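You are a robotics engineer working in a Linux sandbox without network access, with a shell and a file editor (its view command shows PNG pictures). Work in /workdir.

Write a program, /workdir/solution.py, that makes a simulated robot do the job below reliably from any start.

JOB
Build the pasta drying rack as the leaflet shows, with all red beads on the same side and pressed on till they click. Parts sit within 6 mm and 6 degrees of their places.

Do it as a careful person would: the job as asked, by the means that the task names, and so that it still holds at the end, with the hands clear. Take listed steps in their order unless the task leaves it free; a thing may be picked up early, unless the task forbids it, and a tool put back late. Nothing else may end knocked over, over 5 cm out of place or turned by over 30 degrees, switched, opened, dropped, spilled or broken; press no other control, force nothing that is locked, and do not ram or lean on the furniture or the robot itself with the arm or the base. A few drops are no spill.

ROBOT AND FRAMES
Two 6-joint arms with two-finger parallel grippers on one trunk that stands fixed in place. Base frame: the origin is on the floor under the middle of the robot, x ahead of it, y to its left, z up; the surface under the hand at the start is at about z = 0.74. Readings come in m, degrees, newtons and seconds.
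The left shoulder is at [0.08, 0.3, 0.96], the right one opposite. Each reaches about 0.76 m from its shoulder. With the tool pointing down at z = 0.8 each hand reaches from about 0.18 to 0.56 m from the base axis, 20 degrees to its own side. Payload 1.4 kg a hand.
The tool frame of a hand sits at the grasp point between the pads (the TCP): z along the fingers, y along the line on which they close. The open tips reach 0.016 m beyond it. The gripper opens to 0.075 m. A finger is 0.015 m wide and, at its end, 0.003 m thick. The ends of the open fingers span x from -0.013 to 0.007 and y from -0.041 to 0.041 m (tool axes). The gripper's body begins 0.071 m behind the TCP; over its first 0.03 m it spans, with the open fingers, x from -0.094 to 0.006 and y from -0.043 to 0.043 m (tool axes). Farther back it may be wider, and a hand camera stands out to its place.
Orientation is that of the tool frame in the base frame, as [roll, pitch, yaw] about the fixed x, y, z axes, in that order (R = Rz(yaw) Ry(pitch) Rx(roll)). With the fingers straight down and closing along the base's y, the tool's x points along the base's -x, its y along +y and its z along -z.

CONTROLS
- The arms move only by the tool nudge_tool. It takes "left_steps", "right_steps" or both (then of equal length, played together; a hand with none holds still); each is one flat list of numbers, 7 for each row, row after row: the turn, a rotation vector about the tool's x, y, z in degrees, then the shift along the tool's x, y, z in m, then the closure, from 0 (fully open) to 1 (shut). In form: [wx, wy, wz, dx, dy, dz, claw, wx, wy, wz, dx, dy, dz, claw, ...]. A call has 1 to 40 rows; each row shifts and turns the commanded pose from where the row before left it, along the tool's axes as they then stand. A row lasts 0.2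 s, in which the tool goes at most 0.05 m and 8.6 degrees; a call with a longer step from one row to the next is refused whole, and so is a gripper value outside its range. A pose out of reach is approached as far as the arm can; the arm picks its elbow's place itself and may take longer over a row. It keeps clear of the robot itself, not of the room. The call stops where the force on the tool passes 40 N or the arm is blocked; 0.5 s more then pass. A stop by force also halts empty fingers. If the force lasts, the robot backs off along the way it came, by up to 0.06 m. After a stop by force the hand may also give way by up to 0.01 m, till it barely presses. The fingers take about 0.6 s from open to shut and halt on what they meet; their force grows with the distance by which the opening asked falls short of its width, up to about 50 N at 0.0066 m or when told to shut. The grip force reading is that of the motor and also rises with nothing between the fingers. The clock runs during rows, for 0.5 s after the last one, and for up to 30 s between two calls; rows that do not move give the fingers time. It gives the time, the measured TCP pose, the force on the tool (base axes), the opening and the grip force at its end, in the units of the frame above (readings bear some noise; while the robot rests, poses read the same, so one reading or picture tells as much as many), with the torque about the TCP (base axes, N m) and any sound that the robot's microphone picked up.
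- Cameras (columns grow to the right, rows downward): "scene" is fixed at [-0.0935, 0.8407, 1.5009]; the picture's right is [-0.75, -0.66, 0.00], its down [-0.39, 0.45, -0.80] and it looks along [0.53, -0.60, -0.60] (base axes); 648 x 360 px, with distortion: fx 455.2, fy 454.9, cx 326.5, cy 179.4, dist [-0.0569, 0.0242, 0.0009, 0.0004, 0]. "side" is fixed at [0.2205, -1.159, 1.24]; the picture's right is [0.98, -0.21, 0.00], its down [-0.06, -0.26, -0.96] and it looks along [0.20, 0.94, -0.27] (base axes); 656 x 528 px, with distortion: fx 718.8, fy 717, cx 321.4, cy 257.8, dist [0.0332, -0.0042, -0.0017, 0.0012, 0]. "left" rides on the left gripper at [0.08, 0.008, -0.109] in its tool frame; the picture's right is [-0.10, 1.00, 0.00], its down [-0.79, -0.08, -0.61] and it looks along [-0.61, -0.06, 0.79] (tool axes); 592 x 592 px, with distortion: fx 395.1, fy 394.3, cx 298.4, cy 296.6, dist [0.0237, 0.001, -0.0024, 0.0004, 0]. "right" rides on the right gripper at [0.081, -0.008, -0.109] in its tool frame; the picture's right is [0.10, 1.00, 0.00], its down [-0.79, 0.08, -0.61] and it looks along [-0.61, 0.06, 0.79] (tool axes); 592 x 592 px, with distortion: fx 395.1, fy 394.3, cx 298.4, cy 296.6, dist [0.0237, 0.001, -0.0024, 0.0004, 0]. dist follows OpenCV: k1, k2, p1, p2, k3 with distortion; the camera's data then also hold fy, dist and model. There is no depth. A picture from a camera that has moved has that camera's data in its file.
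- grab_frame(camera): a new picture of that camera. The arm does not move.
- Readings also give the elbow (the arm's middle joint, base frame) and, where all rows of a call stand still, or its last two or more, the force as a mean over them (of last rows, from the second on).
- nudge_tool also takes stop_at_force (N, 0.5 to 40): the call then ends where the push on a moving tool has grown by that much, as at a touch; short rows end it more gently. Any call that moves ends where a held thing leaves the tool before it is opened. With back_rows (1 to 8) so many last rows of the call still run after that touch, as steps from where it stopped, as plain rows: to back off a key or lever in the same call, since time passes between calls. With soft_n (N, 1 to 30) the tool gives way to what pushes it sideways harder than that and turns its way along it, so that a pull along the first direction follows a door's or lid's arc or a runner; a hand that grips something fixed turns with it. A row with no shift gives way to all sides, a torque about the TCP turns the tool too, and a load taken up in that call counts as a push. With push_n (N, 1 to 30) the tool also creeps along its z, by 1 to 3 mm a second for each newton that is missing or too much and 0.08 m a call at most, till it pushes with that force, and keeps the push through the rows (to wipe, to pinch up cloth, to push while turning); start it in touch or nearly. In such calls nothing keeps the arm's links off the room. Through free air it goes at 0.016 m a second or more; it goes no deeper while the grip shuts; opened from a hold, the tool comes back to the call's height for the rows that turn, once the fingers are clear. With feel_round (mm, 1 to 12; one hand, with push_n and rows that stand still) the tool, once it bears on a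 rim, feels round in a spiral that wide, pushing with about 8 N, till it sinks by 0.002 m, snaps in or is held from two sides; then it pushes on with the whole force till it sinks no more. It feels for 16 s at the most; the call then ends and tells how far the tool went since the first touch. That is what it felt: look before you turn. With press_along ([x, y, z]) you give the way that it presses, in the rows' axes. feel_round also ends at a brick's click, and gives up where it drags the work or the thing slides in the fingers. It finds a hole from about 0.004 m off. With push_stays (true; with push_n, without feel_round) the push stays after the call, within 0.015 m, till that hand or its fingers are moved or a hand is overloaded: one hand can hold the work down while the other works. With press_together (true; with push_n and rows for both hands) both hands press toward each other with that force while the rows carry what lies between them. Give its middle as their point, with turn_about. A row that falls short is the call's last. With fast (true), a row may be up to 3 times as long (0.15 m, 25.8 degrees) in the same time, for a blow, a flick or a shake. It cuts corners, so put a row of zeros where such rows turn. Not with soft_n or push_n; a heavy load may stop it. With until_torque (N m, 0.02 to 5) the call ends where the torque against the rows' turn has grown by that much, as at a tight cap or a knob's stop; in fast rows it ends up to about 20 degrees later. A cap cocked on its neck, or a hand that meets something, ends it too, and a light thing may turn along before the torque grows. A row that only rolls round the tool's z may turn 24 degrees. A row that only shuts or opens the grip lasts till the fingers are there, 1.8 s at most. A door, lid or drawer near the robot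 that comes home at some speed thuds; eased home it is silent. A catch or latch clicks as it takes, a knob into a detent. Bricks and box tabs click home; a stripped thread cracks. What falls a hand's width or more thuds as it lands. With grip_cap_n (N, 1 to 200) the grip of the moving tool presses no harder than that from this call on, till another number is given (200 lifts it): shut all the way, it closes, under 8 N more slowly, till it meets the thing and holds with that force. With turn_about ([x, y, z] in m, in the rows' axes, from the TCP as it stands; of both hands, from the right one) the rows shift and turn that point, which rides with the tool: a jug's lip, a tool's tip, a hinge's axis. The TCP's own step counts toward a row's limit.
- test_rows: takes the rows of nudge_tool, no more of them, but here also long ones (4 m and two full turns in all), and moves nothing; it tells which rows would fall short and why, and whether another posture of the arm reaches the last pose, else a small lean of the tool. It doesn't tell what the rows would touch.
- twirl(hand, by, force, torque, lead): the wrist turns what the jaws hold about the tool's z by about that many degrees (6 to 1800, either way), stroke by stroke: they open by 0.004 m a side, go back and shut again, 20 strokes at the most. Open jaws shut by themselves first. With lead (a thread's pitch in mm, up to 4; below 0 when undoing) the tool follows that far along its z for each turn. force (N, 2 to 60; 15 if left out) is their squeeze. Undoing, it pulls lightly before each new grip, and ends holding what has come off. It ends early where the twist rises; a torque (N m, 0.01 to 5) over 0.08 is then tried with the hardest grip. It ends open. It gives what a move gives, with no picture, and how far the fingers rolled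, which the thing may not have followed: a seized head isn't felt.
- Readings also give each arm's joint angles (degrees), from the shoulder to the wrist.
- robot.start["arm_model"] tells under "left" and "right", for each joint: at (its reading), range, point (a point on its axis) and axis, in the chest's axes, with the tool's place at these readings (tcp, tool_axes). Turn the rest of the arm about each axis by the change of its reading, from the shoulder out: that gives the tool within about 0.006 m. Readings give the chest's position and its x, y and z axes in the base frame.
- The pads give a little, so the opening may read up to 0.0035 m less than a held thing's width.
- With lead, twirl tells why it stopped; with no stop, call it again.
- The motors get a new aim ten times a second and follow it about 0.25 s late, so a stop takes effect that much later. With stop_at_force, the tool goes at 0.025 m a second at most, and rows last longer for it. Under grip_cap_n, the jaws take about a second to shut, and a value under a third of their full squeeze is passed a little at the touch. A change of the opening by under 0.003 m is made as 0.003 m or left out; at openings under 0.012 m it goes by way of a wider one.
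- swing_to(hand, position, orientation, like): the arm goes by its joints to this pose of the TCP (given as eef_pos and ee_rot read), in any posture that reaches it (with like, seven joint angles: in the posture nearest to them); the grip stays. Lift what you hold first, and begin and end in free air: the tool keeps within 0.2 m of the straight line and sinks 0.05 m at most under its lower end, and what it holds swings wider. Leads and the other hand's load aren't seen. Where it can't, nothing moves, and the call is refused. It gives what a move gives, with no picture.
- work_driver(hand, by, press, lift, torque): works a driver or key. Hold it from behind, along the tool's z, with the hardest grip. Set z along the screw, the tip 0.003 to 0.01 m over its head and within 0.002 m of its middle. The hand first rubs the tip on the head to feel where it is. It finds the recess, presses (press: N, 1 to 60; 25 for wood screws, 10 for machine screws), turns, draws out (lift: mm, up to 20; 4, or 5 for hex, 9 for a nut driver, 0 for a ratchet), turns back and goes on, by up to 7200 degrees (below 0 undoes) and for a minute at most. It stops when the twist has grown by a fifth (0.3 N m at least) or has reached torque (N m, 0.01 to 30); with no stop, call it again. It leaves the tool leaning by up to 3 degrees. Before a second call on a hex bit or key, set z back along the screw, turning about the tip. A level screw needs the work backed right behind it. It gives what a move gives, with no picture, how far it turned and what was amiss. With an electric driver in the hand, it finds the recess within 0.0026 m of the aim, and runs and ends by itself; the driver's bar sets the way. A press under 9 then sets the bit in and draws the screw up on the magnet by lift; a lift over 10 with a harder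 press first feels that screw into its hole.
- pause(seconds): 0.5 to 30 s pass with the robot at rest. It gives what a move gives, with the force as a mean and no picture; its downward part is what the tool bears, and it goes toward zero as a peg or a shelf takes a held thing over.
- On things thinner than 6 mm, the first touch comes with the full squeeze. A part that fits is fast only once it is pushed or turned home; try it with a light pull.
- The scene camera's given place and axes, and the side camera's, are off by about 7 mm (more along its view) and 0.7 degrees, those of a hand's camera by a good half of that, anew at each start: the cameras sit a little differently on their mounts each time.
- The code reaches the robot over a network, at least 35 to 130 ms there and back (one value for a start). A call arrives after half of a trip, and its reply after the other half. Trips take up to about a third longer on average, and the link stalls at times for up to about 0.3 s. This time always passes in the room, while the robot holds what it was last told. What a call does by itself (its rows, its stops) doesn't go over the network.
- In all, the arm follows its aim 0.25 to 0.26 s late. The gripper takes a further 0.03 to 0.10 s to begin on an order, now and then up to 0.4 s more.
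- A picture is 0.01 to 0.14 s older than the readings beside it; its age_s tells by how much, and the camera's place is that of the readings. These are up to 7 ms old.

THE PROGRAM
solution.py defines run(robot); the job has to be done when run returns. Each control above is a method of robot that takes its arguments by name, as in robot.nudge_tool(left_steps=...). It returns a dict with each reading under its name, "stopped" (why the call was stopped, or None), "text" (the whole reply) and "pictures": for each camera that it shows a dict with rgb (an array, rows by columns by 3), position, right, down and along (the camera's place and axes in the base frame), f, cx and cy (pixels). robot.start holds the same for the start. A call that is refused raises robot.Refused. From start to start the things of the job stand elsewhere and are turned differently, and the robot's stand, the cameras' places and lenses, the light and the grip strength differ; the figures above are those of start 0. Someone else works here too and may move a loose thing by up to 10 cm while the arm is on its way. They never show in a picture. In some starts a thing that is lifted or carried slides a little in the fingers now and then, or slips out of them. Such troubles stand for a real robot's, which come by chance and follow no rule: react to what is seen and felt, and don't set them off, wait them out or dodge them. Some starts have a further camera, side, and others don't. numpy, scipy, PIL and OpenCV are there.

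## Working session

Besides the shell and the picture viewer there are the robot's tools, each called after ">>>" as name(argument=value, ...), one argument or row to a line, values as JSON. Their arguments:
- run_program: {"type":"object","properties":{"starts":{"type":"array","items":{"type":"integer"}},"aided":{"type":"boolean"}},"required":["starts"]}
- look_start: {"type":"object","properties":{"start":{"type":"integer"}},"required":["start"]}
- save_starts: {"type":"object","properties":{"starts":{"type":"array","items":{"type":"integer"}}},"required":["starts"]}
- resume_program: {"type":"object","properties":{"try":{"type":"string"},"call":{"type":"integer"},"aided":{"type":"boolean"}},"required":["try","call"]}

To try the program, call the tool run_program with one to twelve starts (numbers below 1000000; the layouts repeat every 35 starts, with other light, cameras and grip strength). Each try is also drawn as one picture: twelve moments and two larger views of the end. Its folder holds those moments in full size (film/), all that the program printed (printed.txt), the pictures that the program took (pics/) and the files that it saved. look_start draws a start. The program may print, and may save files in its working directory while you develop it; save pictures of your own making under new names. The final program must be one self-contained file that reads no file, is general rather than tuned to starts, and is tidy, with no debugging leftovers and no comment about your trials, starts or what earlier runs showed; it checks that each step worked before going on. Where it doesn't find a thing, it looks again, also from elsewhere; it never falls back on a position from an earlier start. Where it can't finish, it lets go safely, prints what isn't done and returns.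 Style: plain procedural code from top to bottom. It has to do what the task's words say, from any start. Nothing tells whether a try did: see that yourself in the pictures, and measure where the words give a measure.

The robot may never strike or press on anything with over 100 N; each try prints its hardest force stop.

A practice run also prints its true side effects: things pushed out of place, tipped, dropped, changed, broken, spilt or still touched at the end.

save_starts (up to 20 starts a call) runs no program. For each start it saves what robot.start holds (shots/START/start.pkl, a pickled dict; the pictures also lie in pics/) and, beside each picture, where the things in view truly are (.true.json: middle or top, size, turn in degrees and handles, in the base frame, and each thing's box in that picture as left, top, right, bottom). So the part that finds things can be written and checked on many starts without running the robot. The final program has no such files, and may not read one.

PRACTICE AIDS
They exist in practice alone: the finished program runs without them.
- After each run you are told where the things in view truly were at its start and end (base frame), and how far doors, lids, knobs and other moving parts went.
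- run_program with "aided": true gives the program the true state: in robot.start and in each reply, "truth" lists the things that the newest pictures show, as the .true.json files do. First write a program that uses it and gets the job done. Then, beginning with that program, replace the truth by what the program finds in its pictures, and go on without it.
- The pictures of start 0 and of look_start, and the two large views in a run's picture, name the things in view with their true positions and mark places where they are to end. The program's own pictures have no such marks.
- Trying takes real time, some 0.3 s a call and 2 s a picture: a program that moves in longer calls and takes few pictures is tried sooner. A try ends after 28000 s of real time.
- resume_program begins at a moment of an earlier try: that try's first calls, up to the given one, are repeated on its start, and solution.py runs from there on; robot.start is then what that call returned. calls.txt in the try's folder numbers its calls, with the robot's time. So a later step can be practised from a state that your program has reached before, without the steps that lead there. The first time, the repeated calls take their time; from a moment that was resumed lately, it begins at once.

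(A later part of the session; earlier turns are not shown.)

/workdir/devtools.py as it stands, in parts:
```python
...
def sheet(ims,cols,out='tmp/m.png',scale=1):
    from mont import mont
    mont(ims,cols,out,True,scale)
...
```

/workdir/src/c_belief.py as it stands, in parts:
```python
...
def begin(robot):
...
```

```bash
cd /workdir && cat src/c_belief.py src/d_shapes.py src/e_room.py
```

```text
# ---------------------------------------------------------------- the belief about arms, cameras and things

PASSING = np.array([0.1, 0.06, 0.06, 0.08, 0.08, 0.08])      # deviation of the joints' passing errors


def grow_belief(deviations):
    """Makes room for more unknowns and tells where they are."""
    count = len(state['cov'])
    place = slice(count, count + len(deviations))
    state['cov'] = np.pad(state['cov'], (0, len(deviations)))
    state['cov'][place, place] = np.diag(np.square(deviations))
    return place


def put(name, parent, T, deviations, shape=None):
    """Sets a frame's pose in its parent (a frame, a hand or None) and forgets what was known of it."""
    if name not in frames:
        frames[name] = {'place': grow_belief(deviations), 'shape': shape}
    frames[name].update(parent=parent, pose=T, lost=False)
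    state['cov'][frames[name]['place']] = state['cov'][:, frames[name]['place']] = 0
    loosen(name, deviations)


def loosen(name, deviations, about=np.eye(4)):
    """Allows for a frame having moved by so much, in the axes of a frame given in its own."""
    place, moves = frames[name]['place'], adjoint(about) * deviations
    state['cov'][place, place] += moves @ moves.T


def linearised(name):
    """The pose of a frame or hand in the base frame, and its twist as a function of the unknowns."""
    if name is None or name in HANDS:
        J = np.zeros((6, len(state['cov'])))
        if name is None:
            return np.eye(4), J
        chain = links(name, true_joints(name))
        J[:, arms[name]['place']] = screws(chain) @ error_terms(name, arms[name]['q']) * DEG
        return chain[6], J
    T, J = linearised(frames[name]['parent'])
    T = T @ frames[name]['pose']
    J[:, frames[name]['place']] += adjoint(T)
    return T, J


def where(name):
    if name is None:
        return np.eye(4)
    if name in HANDS:
        return tool_at(name, true_joints(name))
    return where(frames[name]['parent']) @ frames[name]['pose']


def relative(name, other):
    """The pose of a frame in another, and its twist in its own axes as a function of the unknowns."""
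    (T, J), (U, K) = linearised(name), linearised(other)
    return inverse(U) @ T, adjoint(inverse(T)) @ (J - K)


def doubt(name, other, point=np.eye(4)):
    """Deviations of a frame fixed on one thing, relative to another thing."""
    H = adjoint(inverse(point)) @ relative(name, other)[1]
    return np.sqrt(np.diag(H @ state['cov'] @ H.T))


def attach(name, parent):
    """Lets a frame ride on another parent from now on."""
    T, H = relative(name, parent)
    change = np.eye(len(state['cov']))
    change[frames[name]['place']] = H
    state['cov'] = change @ state['cov'] @ change.T
    frames[name].update(parent=parent, pose=T)


def correct(step):
    for arm in arms.values():
        arm['errors'] = arm['errors'] + step[arm['place']]
    for frame in frames.values():
        frame['pose'] = frame['pose'] @ from_twist(step[frame['place']])


def insist(name, other, T, deviations, point=np.eye(4)):
    """Takes in that a frame fixed on a thing lies at T in another thing, within so much."""
    now, H = relative(name, other)
    miss = -twist_of(inverse(T) @ now @ point)
    H = adjoint(inverse(point)) @ H
    turn = (inverse(T) @ now @ point)[:3, :3]
    H = np.vstack([turn @ H[:3], turn @ H[3:]])
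    gain = state['cov'] @ H.T @ np.linalg.inv(H @ state['cov'] @ H.T + np.diag(np.square(deviations)))
    correct(gain @ miss)
    state['cov'] = state['cov'] - gain @ H @ state['cov']


def carrier(name):
    """The hand that a frame rides on, or None."""
    while name is not None and name not in HANDS:
        name = frames[name]['parent']
    return name


def things():
    return [name for name, frame in frames.items() if frame['shape'] and not frame['lost']]


def posture():
    return {hand: (arm['q'], arm['slack'], arm['width']) for hand, arm in arms.items()}


def set_posture(new):
    """Tells the belief where the arms are, or were for a picture. Joints that moved have new passing errors."""
    for hand, arm in arms.items():
        moved = abs(new[hand][0] - arm['q'])
        arm['q'], arm['slack'], arm['width'] = new[hand]
        keep = np.exp(-np.maximum(moved - 0.04, 0) / [0.5, 3, 3, 3, 1.5, 1.5] - 0.01)
        passing = np.arange(6, 12) + arm['place'].start
        arm['errors'][6:12] *= keep
        state['cov'][passing] *= keep[:, None]
        state['cov'][:, passing] *= keep
        state['cov'][passing, passing] += (1 - keep ** 2) * PASSING ** 2


def take_readings(reply):
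    state['reply'], new = reply, {}
    for hand, arm in arms.items():
        q = read_joints(reply, hand)
        moved, pull = q - arm['q'], joints_for(hand, arm['command'])[0] - q
        slack = np.where(abs(moved) > 0.6, -BACKLASH * np.clip(pull / 0.15, -1, 1), arm['slack'] - moved)
        new[hand] = q, slack.clip(-BACKLASH, BACKLASH), reply[hand + '_width']
    set_posture(new)


def begin(robot):
    start = robot.start
    arms.clear()
    frames.clear()
    state.update(robot=robot, reply=start, cov=np.zeros((0, 0)), random=np.random.default_rng(0), lenses={})
    for hand in HANDS:
        arms[hand] = {'q': read_joints(start, hand), 'command': read_pose(start, hand), 'closure': 0.0,
                      'width': start[hand + '_width'], 'slack': np.zeros(6), 'load': (np.zeros(3), np.zeros(3)),
                      'errors': np.r_[np.zeros(12), 0.08, 0.35],
                      'place': grow_belief(np.r_[0.8, 1.5, 1.5, 2, 2, 2, PASSING, 0.04, 0.2])}
    for camera, picture in start['pictures'].items():
        u, _, v = np.linalg.svd(np.column_stack([picture['right'], picture['down'], picture['along']]))
        T = pose(u @ v, picture['position'])
        state['lenses'][camera] = {key: picture[key] for key in ('f', 'cx', 'cy')}
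        state['lenses'][camera].update(fy=picture.get('fy', picture['f']), dist=picture.get('dist', np.zeros(5)),
                                       size=picture['rgb'].shape[1::-1])
        if camera in HANDS:
            put(camera + ' camera', camera, inverse(read_pose(start, camera)) @ T, spread(3, 0.4))
        else:
            put(camera + ' camera', None, T, spread([7, 7, 12], 0.7))


# ---------------------------------------------------------------- shapes (given in mm)
# A shape is a list of parts. A part has edges (two ends, the normals of two faces, whether it is a
# crease) and, if it is a solid, the planes of its convex hull and a block around it.

def solid(corners, is_round=False, crease=60):
    corners = np.array(corners, float) * MM
    hull, edges = ConvexHull(corners), []
    for face, ends in enumerate(hull.simplices):
        for skip, neighbour in enumerate(hull.neighbors[face]):
            a, b = hull.equations[face, :3], hull.equations[neighbour, :3]
            if neighbour > face and a @ b < 1 - 1e-7:
                edges.append(np.r_[corners[np.delete(ends, skip)].ravel(), a, b, a @ b < math.cos(crease * DEG)])
    low, high = corners.min(0), corners.max(0)
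    return {'edges': np.array(edges), 'planes': np.unique(hull.equations.round(7), axis=0),
            'middle': (low + high) / 2, 'half': (high - low) / 2, 'round': is_round}


def slab(x, y, levels):
    """A solid with a rectangular section around x, y; levels are (z, half length, half width)."""
    return solid([(x + i * a, y + j * b, z) for z, a, b in levels for i in (-1, 1) for j in (-1, 1)])


def block(x, y, half_x, half_y, low, high):
    return slab(x, y, [(low, half_x, half_y), (high, half_x, half_y)])


def circle(x, radius, y=0, z=0):
    return [(x, y + radius * math.cos(a), z + radius * math.sin(a)) for a in np.arange(24) * math.pi / 12]


def turned(profile):
    """A solid turned about the x axis; the profile is a list of (x, radius)."""
    return solid([point for x, radius in profile for point in circle(x, radius)], True, 50)


def rim(corners, normal):
    """A closed line on a face, such as the mouth of a hole."""
    corners = np.array(corners, float) * MM
    return {'edges': np.array([np.r_[a, b, normal, normal, 1] for a, b in zip(corners, np.roll(corners, -1, 0))])}


def rectangle(x, half_x, half_y, z):
    return rim([(x + i * half_x, j * half_y, z) for i, j in ((1, 1), (1, -1), (-1, -1), (-1, 1))], [0, 0, 1])


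SOCKET, SOCKET_FLOOR, SOCKET_TOP, PLATE_TOP = 105, 18, 52, 18
HOLES, HOLE_HEIGHT, BAR_HALF = (-100, -60, -20, 20, 60, 100), 216, 8
ROD_TIP, HEAD_HALF, BEAD_HALF = 249.5, 10.5, 10.5

FOOT = [slab(0, 0, [(0, 134.3, 73.7), (16.8, 134.3, 73.7), (PLATE_TOP, 133.1, 72.5)])]
FOOT += [block(x, 0, 19.3, 26.2, PLATE_TOP, SOCKET_TOP) for x in (-SOCKET, SOCKET)]
FOOT += [rectangle(x, 10, 16.7, SOCKET_TOP) for x in (-SOCKET, SOCKET)]
UPRIGHT = [block(0, 0, 7.7, 14.7, 0, 202), block(0, 0, BAR_HALF, 118, 202, 230)]
UPRIGHT += [rim(circle(side * BAR_HALF, 6.5, y, HOLE_HEIGHT), [side, 0, 0]) for y in HOLES for side in (-1, 1)]
ROD = [turned([(-HEAD_HALF, 7), (-6.5, 11.5), (HEAD_HALF, 11.5)]),
       turned([(HEAD_HALF, 5.5), (ROD_TIP - 1, 5.5), (ROD_TIP, 4.5)])]
BEAD = [turned([(-BEAD_HALF, 7), (-6.5, 11.5), (BEAD_HALF, 11.5)]), rim(circle(BEAD_HALF, 6.5), [1, 0, 0])]
TRAY = [block(0, 0, 78, 55, 0, 18)]
HOLDER = [block(0, 0, 65, 45, 0, 12)] + [block(x, 0, 15, 22, 12, 34) for x in (-32, 32)]
CRADLE = [block(0, 0, 95, 120, 0, 10)] + [block(x, 0, 5, 120, 10, 23) for x in (-85, 85)]
STRIP = [block(0, 0, 160, 18, 0, 5)]

FINGER = ((16, -6, 3), (7, -11, 4), (0, -15, 6), (-10, -23, 9), (-20, -31, 13), (-30, -40, 16), (-40, -50, 20),
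          (-48, -66, 23), (-56, -94, 26), (-71, -94, 26))       # z, least x and thickness, in the tool's frame
HAND_BODY = [block(-44, 0, 52, 46, -110, -67), block(-44, 0, 33, 33, -200, -110)]
FINGERS = {side: [solid([(x, side * y, z) for z, least, thick in levels for x in (least - 2, 8) for y in (-1, thick + 2)])
                  for levels in (FINGER[:7], FINGER[6:])] for side in (-1, 1)}


def solids(shape):
    return [part for part in shape if 'planes' in part]


# ---------------------------------------------------------------- keeping clear of things

ROOM = [block(500, 0, 1500, 1500, 0, 740), block(-20, 0, 190, 500, 840, 900), block(-50, 0, 50, 50, 900, 1700)]


def hand_balls(width):
    """Balls (x, y, z, radius) that fill the gripper and its camera, in the tool's frame."""
    balls = [(x, side * (width / 2 / MM + y), z, 1) for z, least, thick in FINGER for side in (-1, 1)
             for x in np.linspace(least, 6, min((6 - least) // 7 + 1, 6)) for y in ((1, thick - 1) if z <= 0 else (1.5,))]
    balls += [(x, y, z, 12) for x in np.linspace(-84, -4, 5) for y in np.linspace(-33, 33, 4) for z in (-79, -95)]
    balls += [(-44, 0, z, 33) for z in range(-110, -210, -20)]
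    balls += [(x, 0, -125, 9) for x in range(0, 80, 15)] + [(88, 0, -120, 23)]
    return np.array(balls) * MM


def moved_balls(T, balls):
    return np.c_[apply(T, balls[:, :3]), balls[:, 3]]


def shape_balls(shape):
    balls = []
    for part in solids(shape):
        radius = part['half'].min()
        axes = [np.linspace(radius - half, half - radius, int((half - radius) / 0.008 + 1.7)) for half in part['half']]
        balls += [np.r_[part['middle'] + point, radius] for point in itertools.product(*axes)]
    return np.array(balls)


def tool_balls(hand, width=None):
    """Balls of the gripper and of what it holds."""
    balls = [hand_balls(arms[hand]['width'] if width is None else width)]
    for name in things():
        if carrier(name) == hand:
            balls.append(moved_balls(inverse(where(hand)) @ where(name), shape_balls(frames[name]['shape'])))
    return np.vstack(balls)


def link_balls(chain):
    shoulder, elbow, wrist = chain[1:4, :3, 3]
    balls = [np.r_[apply(chain[3], [0.074, 0, 0.065]), 0.04], np.r_[wrist, 0.042]]
    balls += [np.r_[elbow + (wrist - elbow) * share, 0.045] for share in np.linspace(0, 0.85, 7)]
    return np.array(balls + [np.r_[shoulder + (elbow - shoulder) * share, 0.05] for share in (0.5, 0.75)])


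def arm_balls(hand, q, tool):
    chain = links(hand, q)
    return np.vstack([moved_balls(chain[6], tool), link_balls(chain)])


def obstacles(hand, ignore=(), other=True):
    """Blocks of all that the hand must not touch, and the balls of the other arm."""
    placed = [(np.eye(4), part) for part in ROOM]
    for name in things():
        if carrier(name) != hand and name not in ignore:
            placed += [(where(name), part) for part in solids(frames[name]['shape'])]
    second = OTHER[hand]
    return {'into': np.array([inverse(T @ shift(*part['middle'])) for T, part in placed]),
            'half': np.array([part['half'] for _, part in placed]),
            'round': np.array([part['round'] for _, part in placed]),
            'arm': arm_balls(second, true_joints(second), hand_balls(arms[second]['width']))[::-2] if other else None}


def clearance(balls, around):
    local = balls[:, :3] @ around['into'][:, :3, :3].transpose(0, 2, 1) + around['into'][:, None, :3, 3]
    local[around['round'], :, 1] = length(local[around['round'], :, 1:])
    local[around['round'], :, 2] = 0
    outside = abs(local) - around['half'][:, None]
    gap = (length(outside.clip(0)) + outside.max(2).clip(None, 0) - balls[:, 3]).min()
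    if around['arm'] is not None:
        mine, theirs = balls[::-2], around['arm']
        gap = min(gap, (length(mine[:, None, :3] - theirs[:, :3]) - mine[:, 3:] - theirs[:, 3]).min() - 0.02)
    return gap
```

```bash
cd /workdir && cat src/f_vision.py src/g_motion.py src/h_travel.py devtools.py
```

```text
# ---------------------------------------------------------------- fitting shapes to pictures

def take_picture(camera):
    rgb = state['robot'].grab_frame(camera=camera)['pictures'][camera]['rgb']
    return {'camera': camera + ' camera', 'lens': state['lenses'][camera], 'rgb': rgb, 'posture': posture(),
            'tones': np.sqrt(rgb.astype(np.float32) + 10) * 10}


def project(lens, points):
    depth = np.maximum(points[..., 2], 1e-3)
    x, y = (points[..., 0] / depth).clip(-1.5, 1.5), (points[..., 1] / depth).clip(-1.5, 1.5)
    k1, k2, p1, p2, k3 = lens['dist']
    r = x * x + y * y
    gain = 1 + r * (k1 + r * (k2 + r * k3))
    return np.stack([lens['f'] * (x * gain + 2 * p1 * x * y + p2 * (r + 2 * x * x)) + lens['cx'],
                     lens['fy'] * (y * gain + p1 * (r + 2 * y * y) + 2 * p2 * x * y) + lens['cy']], -1)


def in_picture(lens, pixels):
    return ((pixels > 4) & (pixels < np.array(lens['size']) - 5)).all(-1)


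def hand_screens(T, width):
    fingers = [(T @ shift(0, side * width / 2, 0), part) for side in (-1, 1) for part in FINGERS[side]]
    return fingers + [(T, part) for part in HAND_BODY]


def robot_screens(hands=HANDS):
    """The parts of the robot that can hide things: solids with their poses, and balls."""
    placed = [entry for hand in hands for entry in hand_screens(where(hand), arms[hand]['width'])]
    balls = [link_balls(links(hand, true_joints(hand))) for hand in hands]
    return placed, np.vstack([np.zeros((0, 4))] + balls)


def screens_of(names):
    return [(where(name), part) for name in names for part in solids(frames[name]['shape'])]


def behind_balls(points, eye, balls):
    rays, centres = points - eye, balls[:, :3] - eye
    share = (rays @ centres.T / (rays * rays).sum(1)[:, None]).clip(0, 1)
    return length(share[..., None] * rays[:, None] - centres) < balls[:, 3]


def hidden(points, eye, placed, balls=np.zeros((0, 4))):
    out = behind_balls(points, eye, balls).any(1)
    if not placed:
        return out
    bounds = np.array([np.r_[apply(T, part['middle']), length(part['half'])] for T, part in placed])
    for (T, part), near in zip(placed, behind_balls(points, eye, bounds).T):
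        near &= ~out
        if near.any():
            normals = part['planes'][:, :3] @ T[:3, :3].T
            height = (points[near] - T[:3, 3]) @ normals.T + part['planes'][:, 3] + 3e-4
            rise = (eye - points[near]) @ normals.T
            share = -height / np.where(abs(rise) < 1e-9, 1e-9, rise)
            out[near] = np.where(rise < 0, share, 0).max(1).clip(0) < np.where(rise >= 0, share, 1).min(1).clip(None, 1)
    return out


def edge_points(shape, T, lens, gap=4):
    """Points on the outline and creases of a shape at T in the camera, and the edges' directions there."""
    edges, eye = np.vstack([part['edges'] for part in shape]), inverse(T)[:3, 3]
    first, second = (((eye - edges[:, :3]) * edges[:, i:i + 3]).sum(1) > 0 for i in (6, 9))
    edges = edges[(first != second) | (first & (edges[:, 12] > 0))]
    along, ray = edges[:, 3:6] - edges[:, :3], (edges[:, :3] + edges[:, 3:6]) / 2 - eye
    ends = np.cumsum(np.r_[0, length(np.cross(along, ray)) / (ray * ray).sum(1) * lens['f']])
    marks = np.interp(np.arange(0.1, ends[-1], max(gap, ends[-1] / 700)), ends, np.arange(len(ends)))
    index = marks.astype(int)
    return edges[index, :3] + (marks - index)[:, None] * along[index], unit(along[index])


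def edge_pixels(lens, T, points, directions):
    """Pixels of edge points, the edges' normals there, and how the pixels move with the thing's twist."""
    pixels = project(lens, apply(T, points))
    slopes = np.stack([(project(lens, apply(T, points + step * 1e-5)) - pixels) / 1e-5 for step in np.eye(3)], -1)
    tangents = unit(np.einsum('nak,nk->na', slopes, directions))
    return pixels, tangents[:, ::-1] * [-1, 1], np.concatenate([slopes, np.cross(points[:, None], slopes)], 2)


def visible_edges(picture, poses, rest, balls):
    """For things at poses in the camera: their edge points that nothing hides."""
    camera, out = where(picture['camera']), {}
    placed = rest + [(camera @ T, part) for name, T in poses.items() for part in solids(frames[name]['shape'])]
    for name, T in poses.items():
        points, directions = edge_points(frames[name]['shape'], T, picture['lens'])
        seen = in_picture(picture['lens'], project(picture['lens'], apply(T, points)))
        seen[seen] = ~hidden(apply(camera @ T, points[seen]), camera[:3, 3], placed, balls)
        if seen.sum() >= 8:
            out[name] = points[seen], directions[seen]
    return out


def nearest_edges(picture, pixels, normals, reach):
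    """How far along each normal the likeliest edge lies, and how strong it is."""
    if 'sharp' not in picture:
        picture['sharp'] = cv2.GaussianBlur(picture['tones'], (0, 0), 0.7)
    steps, profile = np.arange(-reach - 1, reach + 1.01, 0.5), 0
    for aside in (-1.5, 0, 1.5):
        at = ((pixels + aside * normals[:, ::-1] * [-1, 1])[:, None] + steps[:, None] * normals[:, None]).astype(np.float32)
        profile = profile + cv2.remap(picture['sharp'], at, None, cv2.INTER_LINEAR, borderMode=cv2.BORDER_REPLICATE) / 3
    slope = length(profile[:, 2:] - profile[:, :-2])
    before, here, after, steps = slope[:, :-2], slope[:, 1:-1], slope[:, 2:], steps[2:-2]
    score = np.where((here >= before) & (here > after) & (here > 2), np.sqrt(here) * np.exp(-(steps / reach) ** 2), 0)
    best = np.arange(len(pixels)), score.argmax(1)
    a, b, c = before[best], here[best], after[best]
    return steps[best[1]] + 0.25 * (a - c) / np.minimum(a - 2 * b + c, -1e-6), np.where(score[best] > 0, b, 0)


def edge_maps(picture, blur):
    """At half size, for eight directions of the normal: how much of an edge there is near each pixel."""
    if blur not in picture:
        if blur == 0:
            soft = cv2.GaussianBlur(picture['tones'], (0, 0), 1.2)
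            x, y = (cv2.Sobel(soft, cv2.CV_32F, i, 1 - i, scale=0.125) for i in (1, 0))
            xx, xy, yy = (cv2.resize(cv2.transform(v, np.ones((1, 3))), None, fx=0.5, fy=0.5, interpolation=cv2.INTER_AREA)
                          for v in (x * x, x * y, y * y))
            across = [np.sqrt(abs(xx * math.cos(a) ** 2 + xy * math.sin(2 * a) + yy * math.sin(a) ** 2))
                      for a in np.arange(8) * math.pi / 8]
            picture[0] = np.array([across[i] - across[i - 4] - 0.3 for i in range(8)]).clip(0, 3) / 3
        else:
            picture[blur] = np.array([cv2.GaussianBlur(layer, (0, 0), blur / 2) for layer in edge_maps(picture, 0)])
    return picture[blur]


def rough_fit(picture, pixels, normals, slopes):
    """Searches the unknowns (each of deviation 1) for the place where most edges agree, coarse to fine."""
    keep = state['random'].permutation(len(pixels))[:260]
    pixels, normals, slopes = pixels[keep], normals[keep], slopes[keep]
    sizes, axes = np.linalg.eigh(np.einsum('nam,nak->mk', slopes, slopes) / len(pixels))
    sizes, slopes = np.sqrt(sizes.clip(1e-6)), (slopes @ axes).astype(np.float32)
    layer = np.round(np.arctan2(normals[:, 1], normals[:, 0]) * 8 / math.pi).astype(int) % 8
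    best, searched = np.zeros((1, len(sizes))), np.zeros(len(sizes), bool)
    for blur in (6, 3, 3, 1.5, 1.5):
        if blur < sizes.max():
            wanted = sizes > blur / 2
            reach = np.where(searched, np.minimum(1, blur * 1.2 / sizes), 1.3) * wanted
            tries = np.repeat(best, (1500 if searched.any() else 4000) // len(best), 0)
            tries = np.vstack([best, tries + state['random'].normal(size=tries.shape) * reach]).astype(np.float32)
            maps = edge_maps(picture, blur)
            x, y = (((pixels[:, i] + 0.5 + tries @ slopes[:, i].T) / 2).astype(int).clip(0, maps.shape[2 - i] - 1) for i in (0, 1))
            score = maps[layer, y, x].mean(1) * (1 - 0.006 * (tries ** 2).sum(1))
            best, searched = tries[np.argsort(-score)[:20]], searched | wanted
    return axes @ best[0]


def fit(picture, names):
    """Fits things to a picture within what the belief allows. Tells the share of each one's edges that
    are found, and gives the step of the unknowns and the loss of covariance that the fit stands for."""
    names = [name for name in names if not frames[name]['lost']]
    if not names:
        return {}, None, None
    links_to = [relative(name, picture['camera']) for name in names]
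    H = np.vstack([J for _, J in links_to])
    sizes, axes = np.linalg.eigh(H @ state['cov'] @ H.T)
    sizes = np.sqrt(sizes.clip(1e-12))
    moves = dict(zip(names, (axes * sizes).reshape(len(names), 6, -1)))
    robot, balls = robot_screens()
    rest = robot + screens_of(name for name in things() if name not in names)
    found = np.zeros(len(sizes))
    for reach in (0, 5, 3, 2, 1.5, 1.5):
        poses = {name: T @ from_twist(moves[name] @ found) for name, (T, _) in zip(names, links_to)}
        if reach in (0, 5, 2):
            edges = visible_edges(picture, poses, rest, balls)
        if not edges:
            return {}, None, None
        parts = [edge_pixels(picture['lens'], poses[name], *edges[name]) for name in edges]
        pixels, normals = (np.vstack([part[i] for part in parts]) for i in (0, 1))
        slopes = np.vstack([part[2] @ moves[name] for part, name in zip(parts, edges)])
        owner = np.repeat(np.arange(len(parts)), [len(part[0]) for part in parts])
        if reach == 0:
            found = rough_fit(picture, pixels, normals, slopes)
            continue
        offset, strength = nearest_edges(picture, pixels, normals, reach)
        slopes, step = np.einsum('na,nam->nm', normals, slopes), np.zeros(len(found))
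        trust = (np.minimum(strength, 8) / 8) ** 2 / (0.35 ** 2 * np.maximum(1, np.bincount(owner) / 20))[owner]
        for width in (reach / 2, reach / 3, reach / 4, reach / 4):
            weight = trust / (1 + ((offset - slopes @ step) / width) ** 2)
            information = slopes.T @ (slopes * weight[:, None]) + np.eye(len(found))
            step = np.linalg.solve(information, slopes.T @ (weight * offset) - found)
        found = found + step
    agrees = (abs(offset - slopes @ step) < 0.7) & (strength > 0)
    shares = {name: (agrees[owner == i].mean(), (owner == i).sum()) for i, name in enumerate(edges)}
    gain = state['cov'] @ H.T @ (axes / sizes)
    return shares, gain @ found, gain @ (np.eye(len(found)) - np.linalg.inv(information)) @ gain.T


def observe(picture, names, least=0.5):
    """Takes what a picture shows of these things into the belief, and tells which of them it shows."""
    shares, step, loss = fit(picture, names)
    good = [name for name, (share, _) in shares.items() if share >= least]
    if good and len(good) < len(shares):
        return observe(picture, good, least)
    if good:
        correct(step)
        state['cov'] = state['cov'] - loss
    return good


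# ---------------------------------------------------------------- moving against the joints' friction

KICK = np.array([2.4, 2.0, 1.7, 1.35, 1.5, 1.45])           # pulse that just moves a joint, in lags
KICK_GAIN = np.array([0.25, 0.55, 0.42, 0.35, 0.33, 0.36])  # step for each degree of pulse beyond that
KICK_NOISE = np.array([0.12, 0.3, 0.15, 0.1, 0.07, 0.05])
LARGEST_KICK = 0.7


def friction(hand, q):
    """The command that leaves the joints free of strain at q, and by how much they trail a moving one."""
    own, load = torques(hand, q)
    lag = np.array([0.33, 0.33, 0.3, 0.75, 0.8, 0.7]) + np.array([0.108] * 3 + [0.2] * 3) * abs(own + load)
    return q - load / STIFFNESS - [0, 0.12, 0.12, 0, 0, 0], lag


def send(commands, fast=False):
    """Plays lists of commanded joint angles, one list for each hand that is to move."""
    for first in range(0, max(map(len, commands.values())), 40):
        steps = {}
        for hand, path in commands.items():
            arm, rows = arms[hand], []
            for q in path[first:first + 40]:
                step = twist_of(inverse(arm['command']) @ tool_at(hand, q))
                step /= max(1, max(length(step[:3]) / 0.049, length(step[3:]) / 0.148) / (3 if fast else 1))
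                turn, move = (step[3:] / DEG).round(2), step[:3].round(4)
                arm['command'] = arm['command'] @ from_twist(np.r_[move, turn * DEG])
                rows += turn.tolist() + move.tolist() + [float(arm['closure'])]
            steps[hand + '_steps'] = rows
        take_readings(state['robot'].nudge_tool(fast=fast, **steps))
        state.setdefault('heard', []).append(state['reply']['text'])
        if state['reply']['stopped']:
            reason = state['reply']['stopped']
            for hand in commands:
                reset_command(hand)
            raise Failed('the arm was stopped: ' + reason)


def reset_command(hand):
    """Sets the commanded pose to the present one."""
    reply = state['reply']
    arms[hand]['command'] = read_pose(reply, hand)
    try:
        take_readings(state['robot'].swing_to(hand=hand, position=list(reply[hand + '_eef_pos']),
                                              orientation=list(reply[hand + '_ee_rot'])))
    except state['robot'].Refused:
        pass


def glide(hand, path):
    """Follows a list of true joint angles, with each command ahead by the joint's lag."""
    commands, last, lead = [], arms[hand]['q'], np.zeros(6)
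    for q in path:
        q = q - joint_errors(hand, q - joint_errors(hand, q))
        lead = np.clip(lead + (q - last) / 0.1, -1, 1)
        rest, lag = friction(hand, q)
        commands.append(rest + lead * lag)
        last = q
    send({hand: commands + commands[-1:] * 2})


def in_steps(hand, corners, metres=0.035, degrees=5.0):
    """Joint angles along straight lines between the corners, in steps that begin and end gently."""
    path = []
    for a, b in zip(corners, corners[1:]):
        reach = abs(b - a) @ [0.5, 0.45, 0.35, 0.2, 0.15, 0.05] * DEG
        count = int(max(reach / metres, length(b - a) / degrees)) + 2
        even = np.arange(1, count + 1) / count
        path += [a + (b - a) * share for share in even - np.sin(2 * np.pi * even) / 20]
    return path


def straight(hand, start, goal, metres):
    """Joint angles along a straight line of the tool, and their least room to the limits."""
    step = twist_of(inverse(start) @ goal)
    count = int(max(length(step[:3]), length(step[3:]) * 0.25) / metres) + 1
    found = [joints_for(hand, start @ from_twist(step * (i + 1) / count)) for i in range(count)]
    return [q for q, _ in found], min(room for _, room in found)


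def slide(hand, goal, metres=0.01):
    """Moves the tool on a straight line, by so much in each row."""
    path, room = straight(hand, where(hand), goal, metres)
    if room < 0.5:
        raise Failed('a place is out of reach')
    glide(hand, path)


def best_joint_steps(effect, miss):
    """The joint steps that leave the least miss, allowing for how unsure each joint's step is."""
    noise, best = length(effect.T), (np.inf, None)
    for used in itertools.product((False, True), repeat=6):
        used, steps = np.array(used), np.zeros(6)
        if used.any():
            part = effect[:, used]
            steps[used] = np.linalg.solve(part.T @ part + np.diag((0.05 * noise[used]) ** 2 + 0.05), part.T @ miss)
            unsure = np.hypot(KICK_NOISE, np.minimum(0.3 * abs(steps), 0.15)) * noise * used
            rest = abs(effect @ steps - miss)
            cost = np.sum(rest ** 2 + 100 * (rest - 0.7).clip(0) ** 2) + np.sum(unsure ** 2)
            if cost < best[0]:
                best = cost, steps
    return best[1]


def kick(hand, steps):
    """Moves joints by small steps: a short pulse for the finest, a held command for the others."""
    arm = arms[hand]
    before = arm['q']
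    rest, lag = friction(hand, before)
    pulsed = (steps != 0) & (abs(steps) < LARGEST_KICK)
    extra = arm.setdefault('extra', np.zeros((2, 6)))
    way = (steps > 0).astype(int), np.arange(6)
    held = np.where(pulsed, rest, rest + steps + np.sign(steps) * lag)
    peak = np.where(pulsed, rest + np.sign(steps) * (KICK * lag + extra[way]) + steps / KICK_GAIN, held)
    send({hand: [held, peak, held]}, fast=True)
    short = (abs(steps) - (arm['q'] - before) * np.sign(steps)) * pulsed
    extra[way] = np.clip(extra[way] + 0.35 * short / KICK_GAIN, -0.5 * lag, 0.8 * lag)


def settle(hand, goal, tolerance, point=np.eye(4), tries=12):
    """Brings a frame fixed on the tool to a goal, within a tolerance in that frame's axes."""
    for left in range(tries, -1, -1):
        chain = links(hand, true_joints(hand))
        back = inverse(chain[6] @ point)
        miss = twist_of(back @ goal) / tolerance
        if abs(miss).max() < 1 or not left:
            return abs(miss).max() < 1
        kick(hand, best_joint_steps(adjoint(back) @ screws(chain) * DEG / tolerance[:, None], miss))


def set_fingers(hand, width):
    """Opens or shuts the fingers to a width, with the arm at rest."""
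    arms[hand]['closure'] = float(np.clip(1 - width / 0.075, 0, 1))
    send({hand: [friction(hand, arms[hand]['q'])[0]] * 5})


# ---------------------------------------------------------------- finding ways and viewpoints

LEVERS = np.array([0.55, 0.55, 0.45, 0.3, 0.25, 0.15]) * DEG
PARK = {'left': np.array([50, -25, 110, 70, 0, 0.0]), 'right': np.array([-50, -25, 110, 70, 0, 0.0])}


def find_way(start, goal, room_at, margin):
    """Corners of a way in joint space that keeps a margin, less near its ends. None if there is none."""
    ends = [(q, room_at(q) - 0.002) for q in (start, goal)]

    def free_until(a, b):
        total, gone = length((b - a) * LEVERS) + 1e-9, 0.0
        while True:
            q = a + (b - a) * min(1, gone / total)
            spare = room_at(q) - min([margin] + [room + 0.2 * length((q - end) * LEVERS) for end, room in ends])
            if spare < 0 or gone >= total:
                return 1.0 if spare >= 0 else max(0, gone - 0.03) / total
            gone += max(0.008, spare * 0.8)

    random, trees, way = state['random'], [[[start]], [[goal]]], [start, goal]
    for attempt in range(500 if free_until(start, goal) < 1 else 0):
        aim = (start if random.random() < 0.5 else goal) + random.normal(size=6) * random.choice([6, 15, 30])
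        aim, reached = aim.clip(LIMITS[0] + [50, 20, 20, 5, 5, 5], LIMITS[1] - [50, 20, 15, 5, 5, 5]), []
        for tree in trees[::1 if attempt % 2 else -1]:
            branch = min(tree, key=lambda nodes: length((nodes[-1] - aim) * LEVERS))
            share = free_until(branch[-1], aim)
            aim = branch[-1] + (aim - branch[-1]) * share
            tree.append(branch + [aim])
            reached.append(share)
        way = trees[0][-1] + trees[1][-1][-2::-1] if reached[1] == 1 else None
        if way:
            break
    for _ in range(40 if way and len(way) > 2 else 0):
        i, j = sorted(random.choice(len(way) - 1, 2, replace=False)) if len(way) > 2 else (0, 0)
        a, b = (way[k] + (way[k + 1] - way[k]) * random.choice([0, random.random(), 1]) for k in (i, j))
        if j > i and free_until(a, b) == 1:
            way = way[:i + 1] + [a, b] + way[j + 1:]
            way = [q for k, q in enumerate(way) if k == 0 or length(q - way[k - 1]) > 0.01]
    return way


def travel(hand, goal, margin=0.03):
    """Takes the arm to these true joint angles through free air."""
    tool, around = tool_balls(hand), obstacles(hand)
    for room in (margin, margin * 0.6):
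        way = find_way(true_joints(hand), goal, lambda q: clearance(arm_balls(hand, q, tool), around), room)
        if way:
            return glide(hand, in_steps(hand, way))
    raise Failed('there is no free way for the %s arm' % hand)


import core,cv2,numpy as np,pickle
from core import *
np.set_printoptions(precision=2,suppress=True,linewidth=200)
def overlay(picture,names=None,s=2,robot=False,gain=1):
    im=cv2.resize(picture['rgb'][:,:,::-1],None,fx=s,fy=s,interpolation=cv2.INTER_CUBIC)
    if gain!=1: im=(255*(im/255.)**(1/gain)).astype(np.uint8)
    names=things() if names is None else names
    C=inverse(where(picture['camera']));rb,balls=robot_screens()
    poses={n:C@where(n) for n in names}
    E=visible_edges(picture,poses,rb+screens_of(n for n in things() if n not in names),balls)
    def dots(uv,col):
        for u in uv: cv2.circle(im,(int((u[0]+.5)*s*16-8),int((u[1]+.5)*s*16-8)),9,col,-1,cv2.LINE_AA,4)
    for n in E: dots(project(picture['lens'],apply(poses[n],E[n][0])),(0,255,0))
    if robot:
        for T,part in rb:
            X=apply(C@T,edge_points([part],C@T,picture['lens'])[0]);dots(project(picture['lens'],X[X[:,2]>.01]),(255,255,0))
    return im
def sheet(ims,cols,out='tmp/m.png',scale=1):
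    from mont import mont
    mont(ims,cols,out,True,scale)
def put_truth(truth,sig=1):
    n={}
    for t in truth:
        k=t['name'];i=n[k]=n.get(k,-1)+1;x,y,z=t['centre'];d=spread([2*sig,2*sig,.5],[.2,.2,sig])
        if 'foot' in k: put('foot',None,on_table(x,y,t['yaw']),d,FOOT)
        if 'tray' in k: put('tray',None,on_table(x,y,t['yaw']),d,TRAY)
        if 'upright' in k: put('upright %d'%i,None,on_table(x,y,t['yaw'],.012),spread([2*sig,2*sig,.5],2),UPRIGHT)
        if 'rod' in k: put('rod %d'%i,None,on_table(x,y,t['yaw']+90,.023)@shift(-.1195,0,0),d,ROD)
        if 'bead' in k: put('bead %d'%i,None,on_table(x,y,(t['yaw']+90)%180-180,.017),d,BEAD)
def load_start(s):
    import json,glob
    class R: start=pickle.load(open(f'/workdir/shots/{s}/start.pkl','rb'))
    begin(R);return R.start,json.load(open(glob.glob(f'/workdir/shots/{s}/pics/*scene.true.json')[0]))['things']
```

```bash
cd /workdir && cat solution.py && cat mont.py && cat zoom.py && python -c "
import pickle
s,p,e=pickle.load(open('runs/017_start0/log.pkl','rb'))
print(s.keys()); print(len(p)); 
for t in s['truth']: print(t)
"; sed -n 1,80p bundle.py
```

```text
import sys,time
sys.path.insert(0,'/workdir')
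from devtools import *
VIEWS={'right':[[-15,-5,100,70,15,-60],[25,-7,103,64,-41,-85],[32,-23,100,80,11,51],[55,4,95,78,-50,-94],[48,9,87,60,-26,-94],[25,-15,90,65,0,0],[20,25,60,60,35,30]],
 'left':[[29,-4,111,68,-57,-95],[24,-4,90,73,2,60],[7,39,46,78,42,93],[-16,-10,93,70,35,90],[-20,17,84,59,-35,-97],[-25,-15,90,65,0,0]]}
def run(robot):
    begin(robot);log=[];f=open('out.txt','w');truth=robot.start['truth']
    def snap(c):
        p=take_picture(c);log.append({k:p[k] for k in ('camera','lens','rgb','posture')})
    for c in state['lenses']:
        if c!='right': snap(c)
    put_truth(truth)
    foot=where('foot');put('leaflet',None,np.eye(4),spread(1,1),[block(foot[0,3]/MM+280,foot[1,3]/MM,170,300,740,960)])
    send({h:[arms[h]['q']]*2 for h in HANDS})
    for h in ('right','left'):
        if h=='left':
            T=where(h);around=obstacles(h,other=False);best=(-9,)
            for k in range(150):
                A=shift(*(unit(state['random'].normal(size=3)+[-.7,0,.3])*.07))@T;p,m=straight(h,T,A,.01)
                c=np.array([clearance(arm_balls(h,q,hand_balls(.075)),around) for q in p]).clip(None,.04).mean()
                if m>3 and c>best[0]: best=(c,A)
            slide(h,best[1])
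        arms[h]['closure']=1.
        for q in VIEWS[h]+[PARK[h]]:
            t=time.time()
            try: travel(h,np.array(q,float),.04)
            except Failed as e: print(e,q,file=f);continue
            print(h,true_joints(h)-q,round(time.time()-t,1),file=f,flush=True)
            if q is not PARK[h]: snap(h)
    snap('scene')
    if 'side' in state['lenses']: snap('side')
    S={k:v for k,v in robot.start.items()}
    pickle.dump((S,log,robot.grab_frame(camera='scene')['truth']),open('log.pkl','wb'))
    for h,q in (('right',[-60,25,80,10,40,-50]),('left',[60,10,100,30,-30,30])):
        travel(h,np.array(q,float));tip=rot_y(-125)@shift(.25,0,0)
        for k in range(3):
            G=where(h)@tip@from_twist(state['random'].normal(size=6)*spread(6,.5));n=len(state['heard'])
            slide(h,G@inverse(tip));e0=twist_of(inverse(G)@where(h)@tip)/spread(1,1)
            ok=settle(h,G,spread([1.5,.4,.4],[3,.7,.7]),tip,20)
            print('settle',h,ok,len(state['heard'])-n-1,e0,twist_of(inverse(G)@where(h)@tip)/spread(1,1),file=f,flush=True)
import cv2,numpy as np,sys
def mont(files,cols=3,out='tmp/m.png',rot=True,scale=1):
    ims=[]
    for f in files:
        im=cv2.imread(f) if isinstance(f,str) else f
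        if im is None: continue
        if rot and im.shape[0]==im.shape[1]: im=im[::-1,::-1].copy()
        if scale!=1: im=cv2.resize(im,None,fx=scale,fy=scale,interpolation=cv2.INTER_CUBIC if scale>1 else cv2.INTER_AREA)
        if isinstance(f,str): cv2.putText(im,f.split('/')[-1],(5,15),0,0.5,(0,255,255),1)
        ims.append(im)
    H=max(i.shape[0] for i in ims);W=max(i.shape[1] for i in ims)
    rows=(len(ims)+cols-1)//cols;M=np.zeros((rows*H,cols*W,3),np.uint8)
    for k,i in enumerate(ims): M[k//cols*H:k//cols*H+i.shape[0],k%cols*W:k%cols*W+i.shape[1]]=i
    cv2.imwrite(out,M)
if __name__=='__main__':
    import argparse
    p=argparse.ArgumentParser();p.add_argument('files',nargs='+');p.add_argument('-c',type=int,default=3);p.add_argument('-o',default='tmp/m.png');p.add_argument('-s',type=float,default=1);p.add_argument('-n',action='store_true')
    a=p.parse_args();mont(a.files,a.c,a.o,not a.n,a.s)
import cv2,sys,numpy as np
def zoom(f,x0,y0,x1,y1,s=4,rot=False,gain=1,grid=True):
    im=cv2.imread(f) if isinstance(f,str) else f
    if rot: im=im[::-1,::-1]
    c=cv2.resize(im[y0:y1,x0:x1],None,fx=s,fy=s,interpolation=cv2.INTER_CUBIC)
    c=np.clip(c*float(gain),0,255).astype(np.uint8)
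    if grid:
      for x in range((x0+19)//20*20,x1,20):
        X=int((x-x0+.5)*s);cv2.line(c,(X,0),(X,8),(0,255,0));cv2.putText(c,str(x),(X-10,20),0,0.35,(0,255,0))
      for y in range((y0+19)//20*20,y1,20):
        Y=int((y-y0+.5)*s);cv2.line(c,(0,Y),(8,Y),(0,255,0));cv2.putText(c,str(y),(10,Y+4),0,0.35,(0,255,0))
    return c
if __name__=='__main__':
    a=sys.argv;cv2.imwrite('tmp/z.png',zoom(a[1],*map(int,a[2:7]),rot=len(a)>7 and a[7]=='r',gain=float(a[8]) if len(a)>8 else 1))
dict_keys(['stopped', 'text', 'time', 'left_eef_pos', 'left_ee_rot', 'left_ft_force', 'left_ft_torque', 'left_width', 'left_grasp_force', 'left_joint angles', 'left_elbow', 'right_eef_pos', 'right_ee_rot', 'right_ft_force', 'right_ft_torque', 'right_width', 'right_grasp_force', 'right_joint angles', 'right_elbow', 'chest position', 'chest axes', 'truth', 'pictures', 'arm_model'])
18
{'name': 'pasta rack foot', 'centre': [0.599, 0.105, 0.766], 'size': [0.27, 0.15, 0.052], 'yaw': -130.0, 'tilt': 0, 'foot_top_z': [0.74, 0.792]}
{'name': 'flour tray', 'centre': [0.583, 0.586, 0.749], 'size': [0.156, 0.11, 0.018], 'yaw': 146.0, 'tilt': 0, 'foot_top_z': [0.74, 0.758]}
{'name': 'rack upright', 'centre': [0.574, 0.376, 0.867], 'size': [0.016, 0.236, 0.23], 'yaw': -98.0, 'tilt': 0, 'foot_top_z': [0.752, 0.982]}
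{'name': 'rack upright', 'centre': [0.565, 0.313, 0.867], 'size': [0.016, 0.236, 0.23], 'yaw': -98.0, 'tilt': 0, 'foot_top_z': [0.752, 0.982]}
{'name': 'drying rod', 'centre': [0.467, -0.11, 0.763], 'size': [0.023, 0.023, 0.26], 'yaw': -99.0, 'tilt': 90, 'foot_top_z': [0.752, 0.775]}
{'name': 'drying rod', 'centre': [0.461, -0.15, 0.763], 'size': [0.023, 0.023, 0.26], 'yaw': -99.0, 'tilt': 90, 'foot_top_z': [0.752, 0.775]}
{'name': 'drying rod', 'centre': [0.455, -0.189, 0.763], 'size': [0.023, 0.023, 0.26], 'yaw': -99.0, 'tilt': 90, 'foot_top_z': [0.752, 0.775]}
{'name': 'drying rod', 'centre': [0.449, -0.229, 0.763], 'size': [0.023, 0.023, 0.26], 'yaw': -99.0, 'tilt': 90, 'foot_top_z': [0.752, 0.775]}
{'name': 'drying rod', 'centre': [0.443, -0.268, 0.763], 'size': [0.023, 0.023, 0.26], 'yaw': -99.0, 'tilt': 90, 'foot_top_z': [0.752, 0.775]}
{'name': 'drying rod', 'centre': [0.437, -0.308, 0.763], 'size': [0.023, 0.023, 0.26], 'yaw': -99.0, 'tilt': 90, 'foot_top_z': [0.752, 0.775]}
{'name': 'end bead', 'centre': [0.408, 0.251, 0.757], 'size': [0.023, 0.023, 0.021], 'yaw': 174.0, 'tilt': 90, 'foot_top_z': [0.745, 0.77]}
{'name': 'end bead', 'centre': [0.402, 0.197, 0.757], 'size': [0.023, 0.023, 0.021], 'yaw': 174.0, 'tilt': 90, 'foot_top_z': [0.745, 0.77]}
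{'name': 'end bead', 'centre': [0.396, 0.143, 0.757], 'size': [0.023, 0.023, 0.021], 'yaw': 174.0, 'tilt': 90, 'foot_top_z': [0.745, 0.77]}
{'name': 'end bead', 'centre': [0.391, 0.09, 0.757], 'size': [0.023, 0.023, 0.021], 'yaw': 174.0, 'tilt': 90, 'foot_top_z': [0.745, 0.77]}
{'name': 'end bead', 'centre': [0.385, 0.036, 0.757], 'size': [0.023, 0.023, 0.021], 'yaw': 174.0, 'tilt': 90, 'foot_top_z': [0.745, 0.77]}
{'name': 'end bead', 'centre': [0.381, -0.018, 0.757], 'size': [0.023, 0.023, 0.021], 'yaw': -6.0, 'tilt': 90, 'foot_top_z': [0.745, 0.77]}
from vis0 import *
def bundle(build,a,free,views,Rs=(4,3,2,2,1.5,1.5),verbose=True):
    """views: list of [pic,T,mask]; refines a[free] and all T"""
    a=a.copy()
    for R in Rs:
        m=build(a);E=m[1];dE=[]
        for k in free:
            b=a.copy();b[k]+=1e-5;F=build(b)[1];F=np.vstack([F[:,:6],F[:,[3,4,5,0,1,2]]])
            from scipy.spatial import cKDTree
            dE.append((F[cKDTree(F).query(E[:,:6])[1]]-E[:,:6])/1e-5)
        dE=np.array(dE).clip(-3,3)
        for it in range(2):
            H=np.eye(len(free))*1e2;g0=np.zeros(len(free));st=[];qs=[]
            for v in views:
                p,T,mask=v
                X,uv,nr,e,t=samples(m,T,p)
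                ok=~mask[uv[:,1].astype(int),uv[:,0].astype(int)];X,uv,nr,e,t=X[ok],uv[ok],nr[ok],e[ok],t[ok]
                if len(X)<20: st.append(None);continue
                d,g=search(p,uv,nr,R);w=(np.minimum(g,8)/8)**2/(1+(d/(R/4))**2)
                qs.append(np.mean((abs(d)<.5)&(g>0)))
                D=np.stack([((proj(p,app(T,X+1e-6*u))-uv)*nr).sum(1)/1e-6 for u in np.eye(3)],1)
                J=np.c_[D,np.cross(X,D)]
                Ja=np.einsum('knj,nj->nk',dE[:,e,:3]*(1-t)[:,None]+dE[:,e,3:]*t[:,None],D)
                A=np.linalg.inv(J.T@(J*w[:,None])+np.diag([1e3]*3+[1e2]*3));B=J.T@(Ja*w[:,None]);b=J.T@(w*d)
                H+=Ja.T@(Ja*w[:,None])-B.T@A@B;g0+=Ja.T@(w*d)-B.T@A@b;st.append((A,B,b))
            da=np.linalg.solve(H,g0)*(it==1)
            for v,s in zip(views,st):
                if s: v[1]=v[1]@exp6(s[0]@(s[2]-s[1]@da))
            a[free]+=da
        if verbose: print(R,(a*1000).round(2),np.mean(qs).round(3))
    return a
```

View /workdir/start0/pics/000_scene.png

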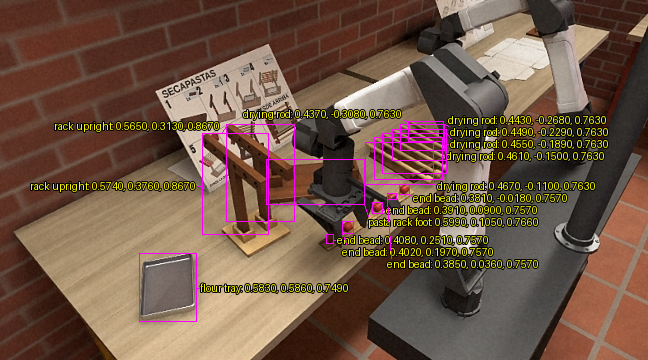

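```bash
cd /workdir && cat >> devtools.py <<'EOF'

SURVEYS={7:'016',10:'016',0:'017',1:'017',4:'017',13:'017',15:'017',19:'017',27:'017',30:'017',44:'017',53:'017'}
def load_survey(s):
    S,P,E=pickle.load(open(f'/workdir/runs/{SURVEYS[s]}_start{s}/log.pkl','rb'))
    class R: start=S
    begin(R)
    for p in P: p['tones']=np.sqrt(p['rgb'].astype(np.float32)+10)*10
    return S,P,E
EOF
python -c "
from devtools import *
S,P,E=load_survey(0)
print([p['camera'] for p in P])
sheet([p['rgb'][:,:,::-1] for p in P if p['camera'][0] in 'lr'],5,scale=.6)
"
```

```text
['scene camera', 'left camera', 'side camera', 'right camera', 'right camera', 'right camera', 'right camera', 'right camera', 'right camera', 'right camera', 'left camera', 'left camera', 'left camera', 'left camera', 'left camera', 'left camera', 'scene camera', 'side camera']
```

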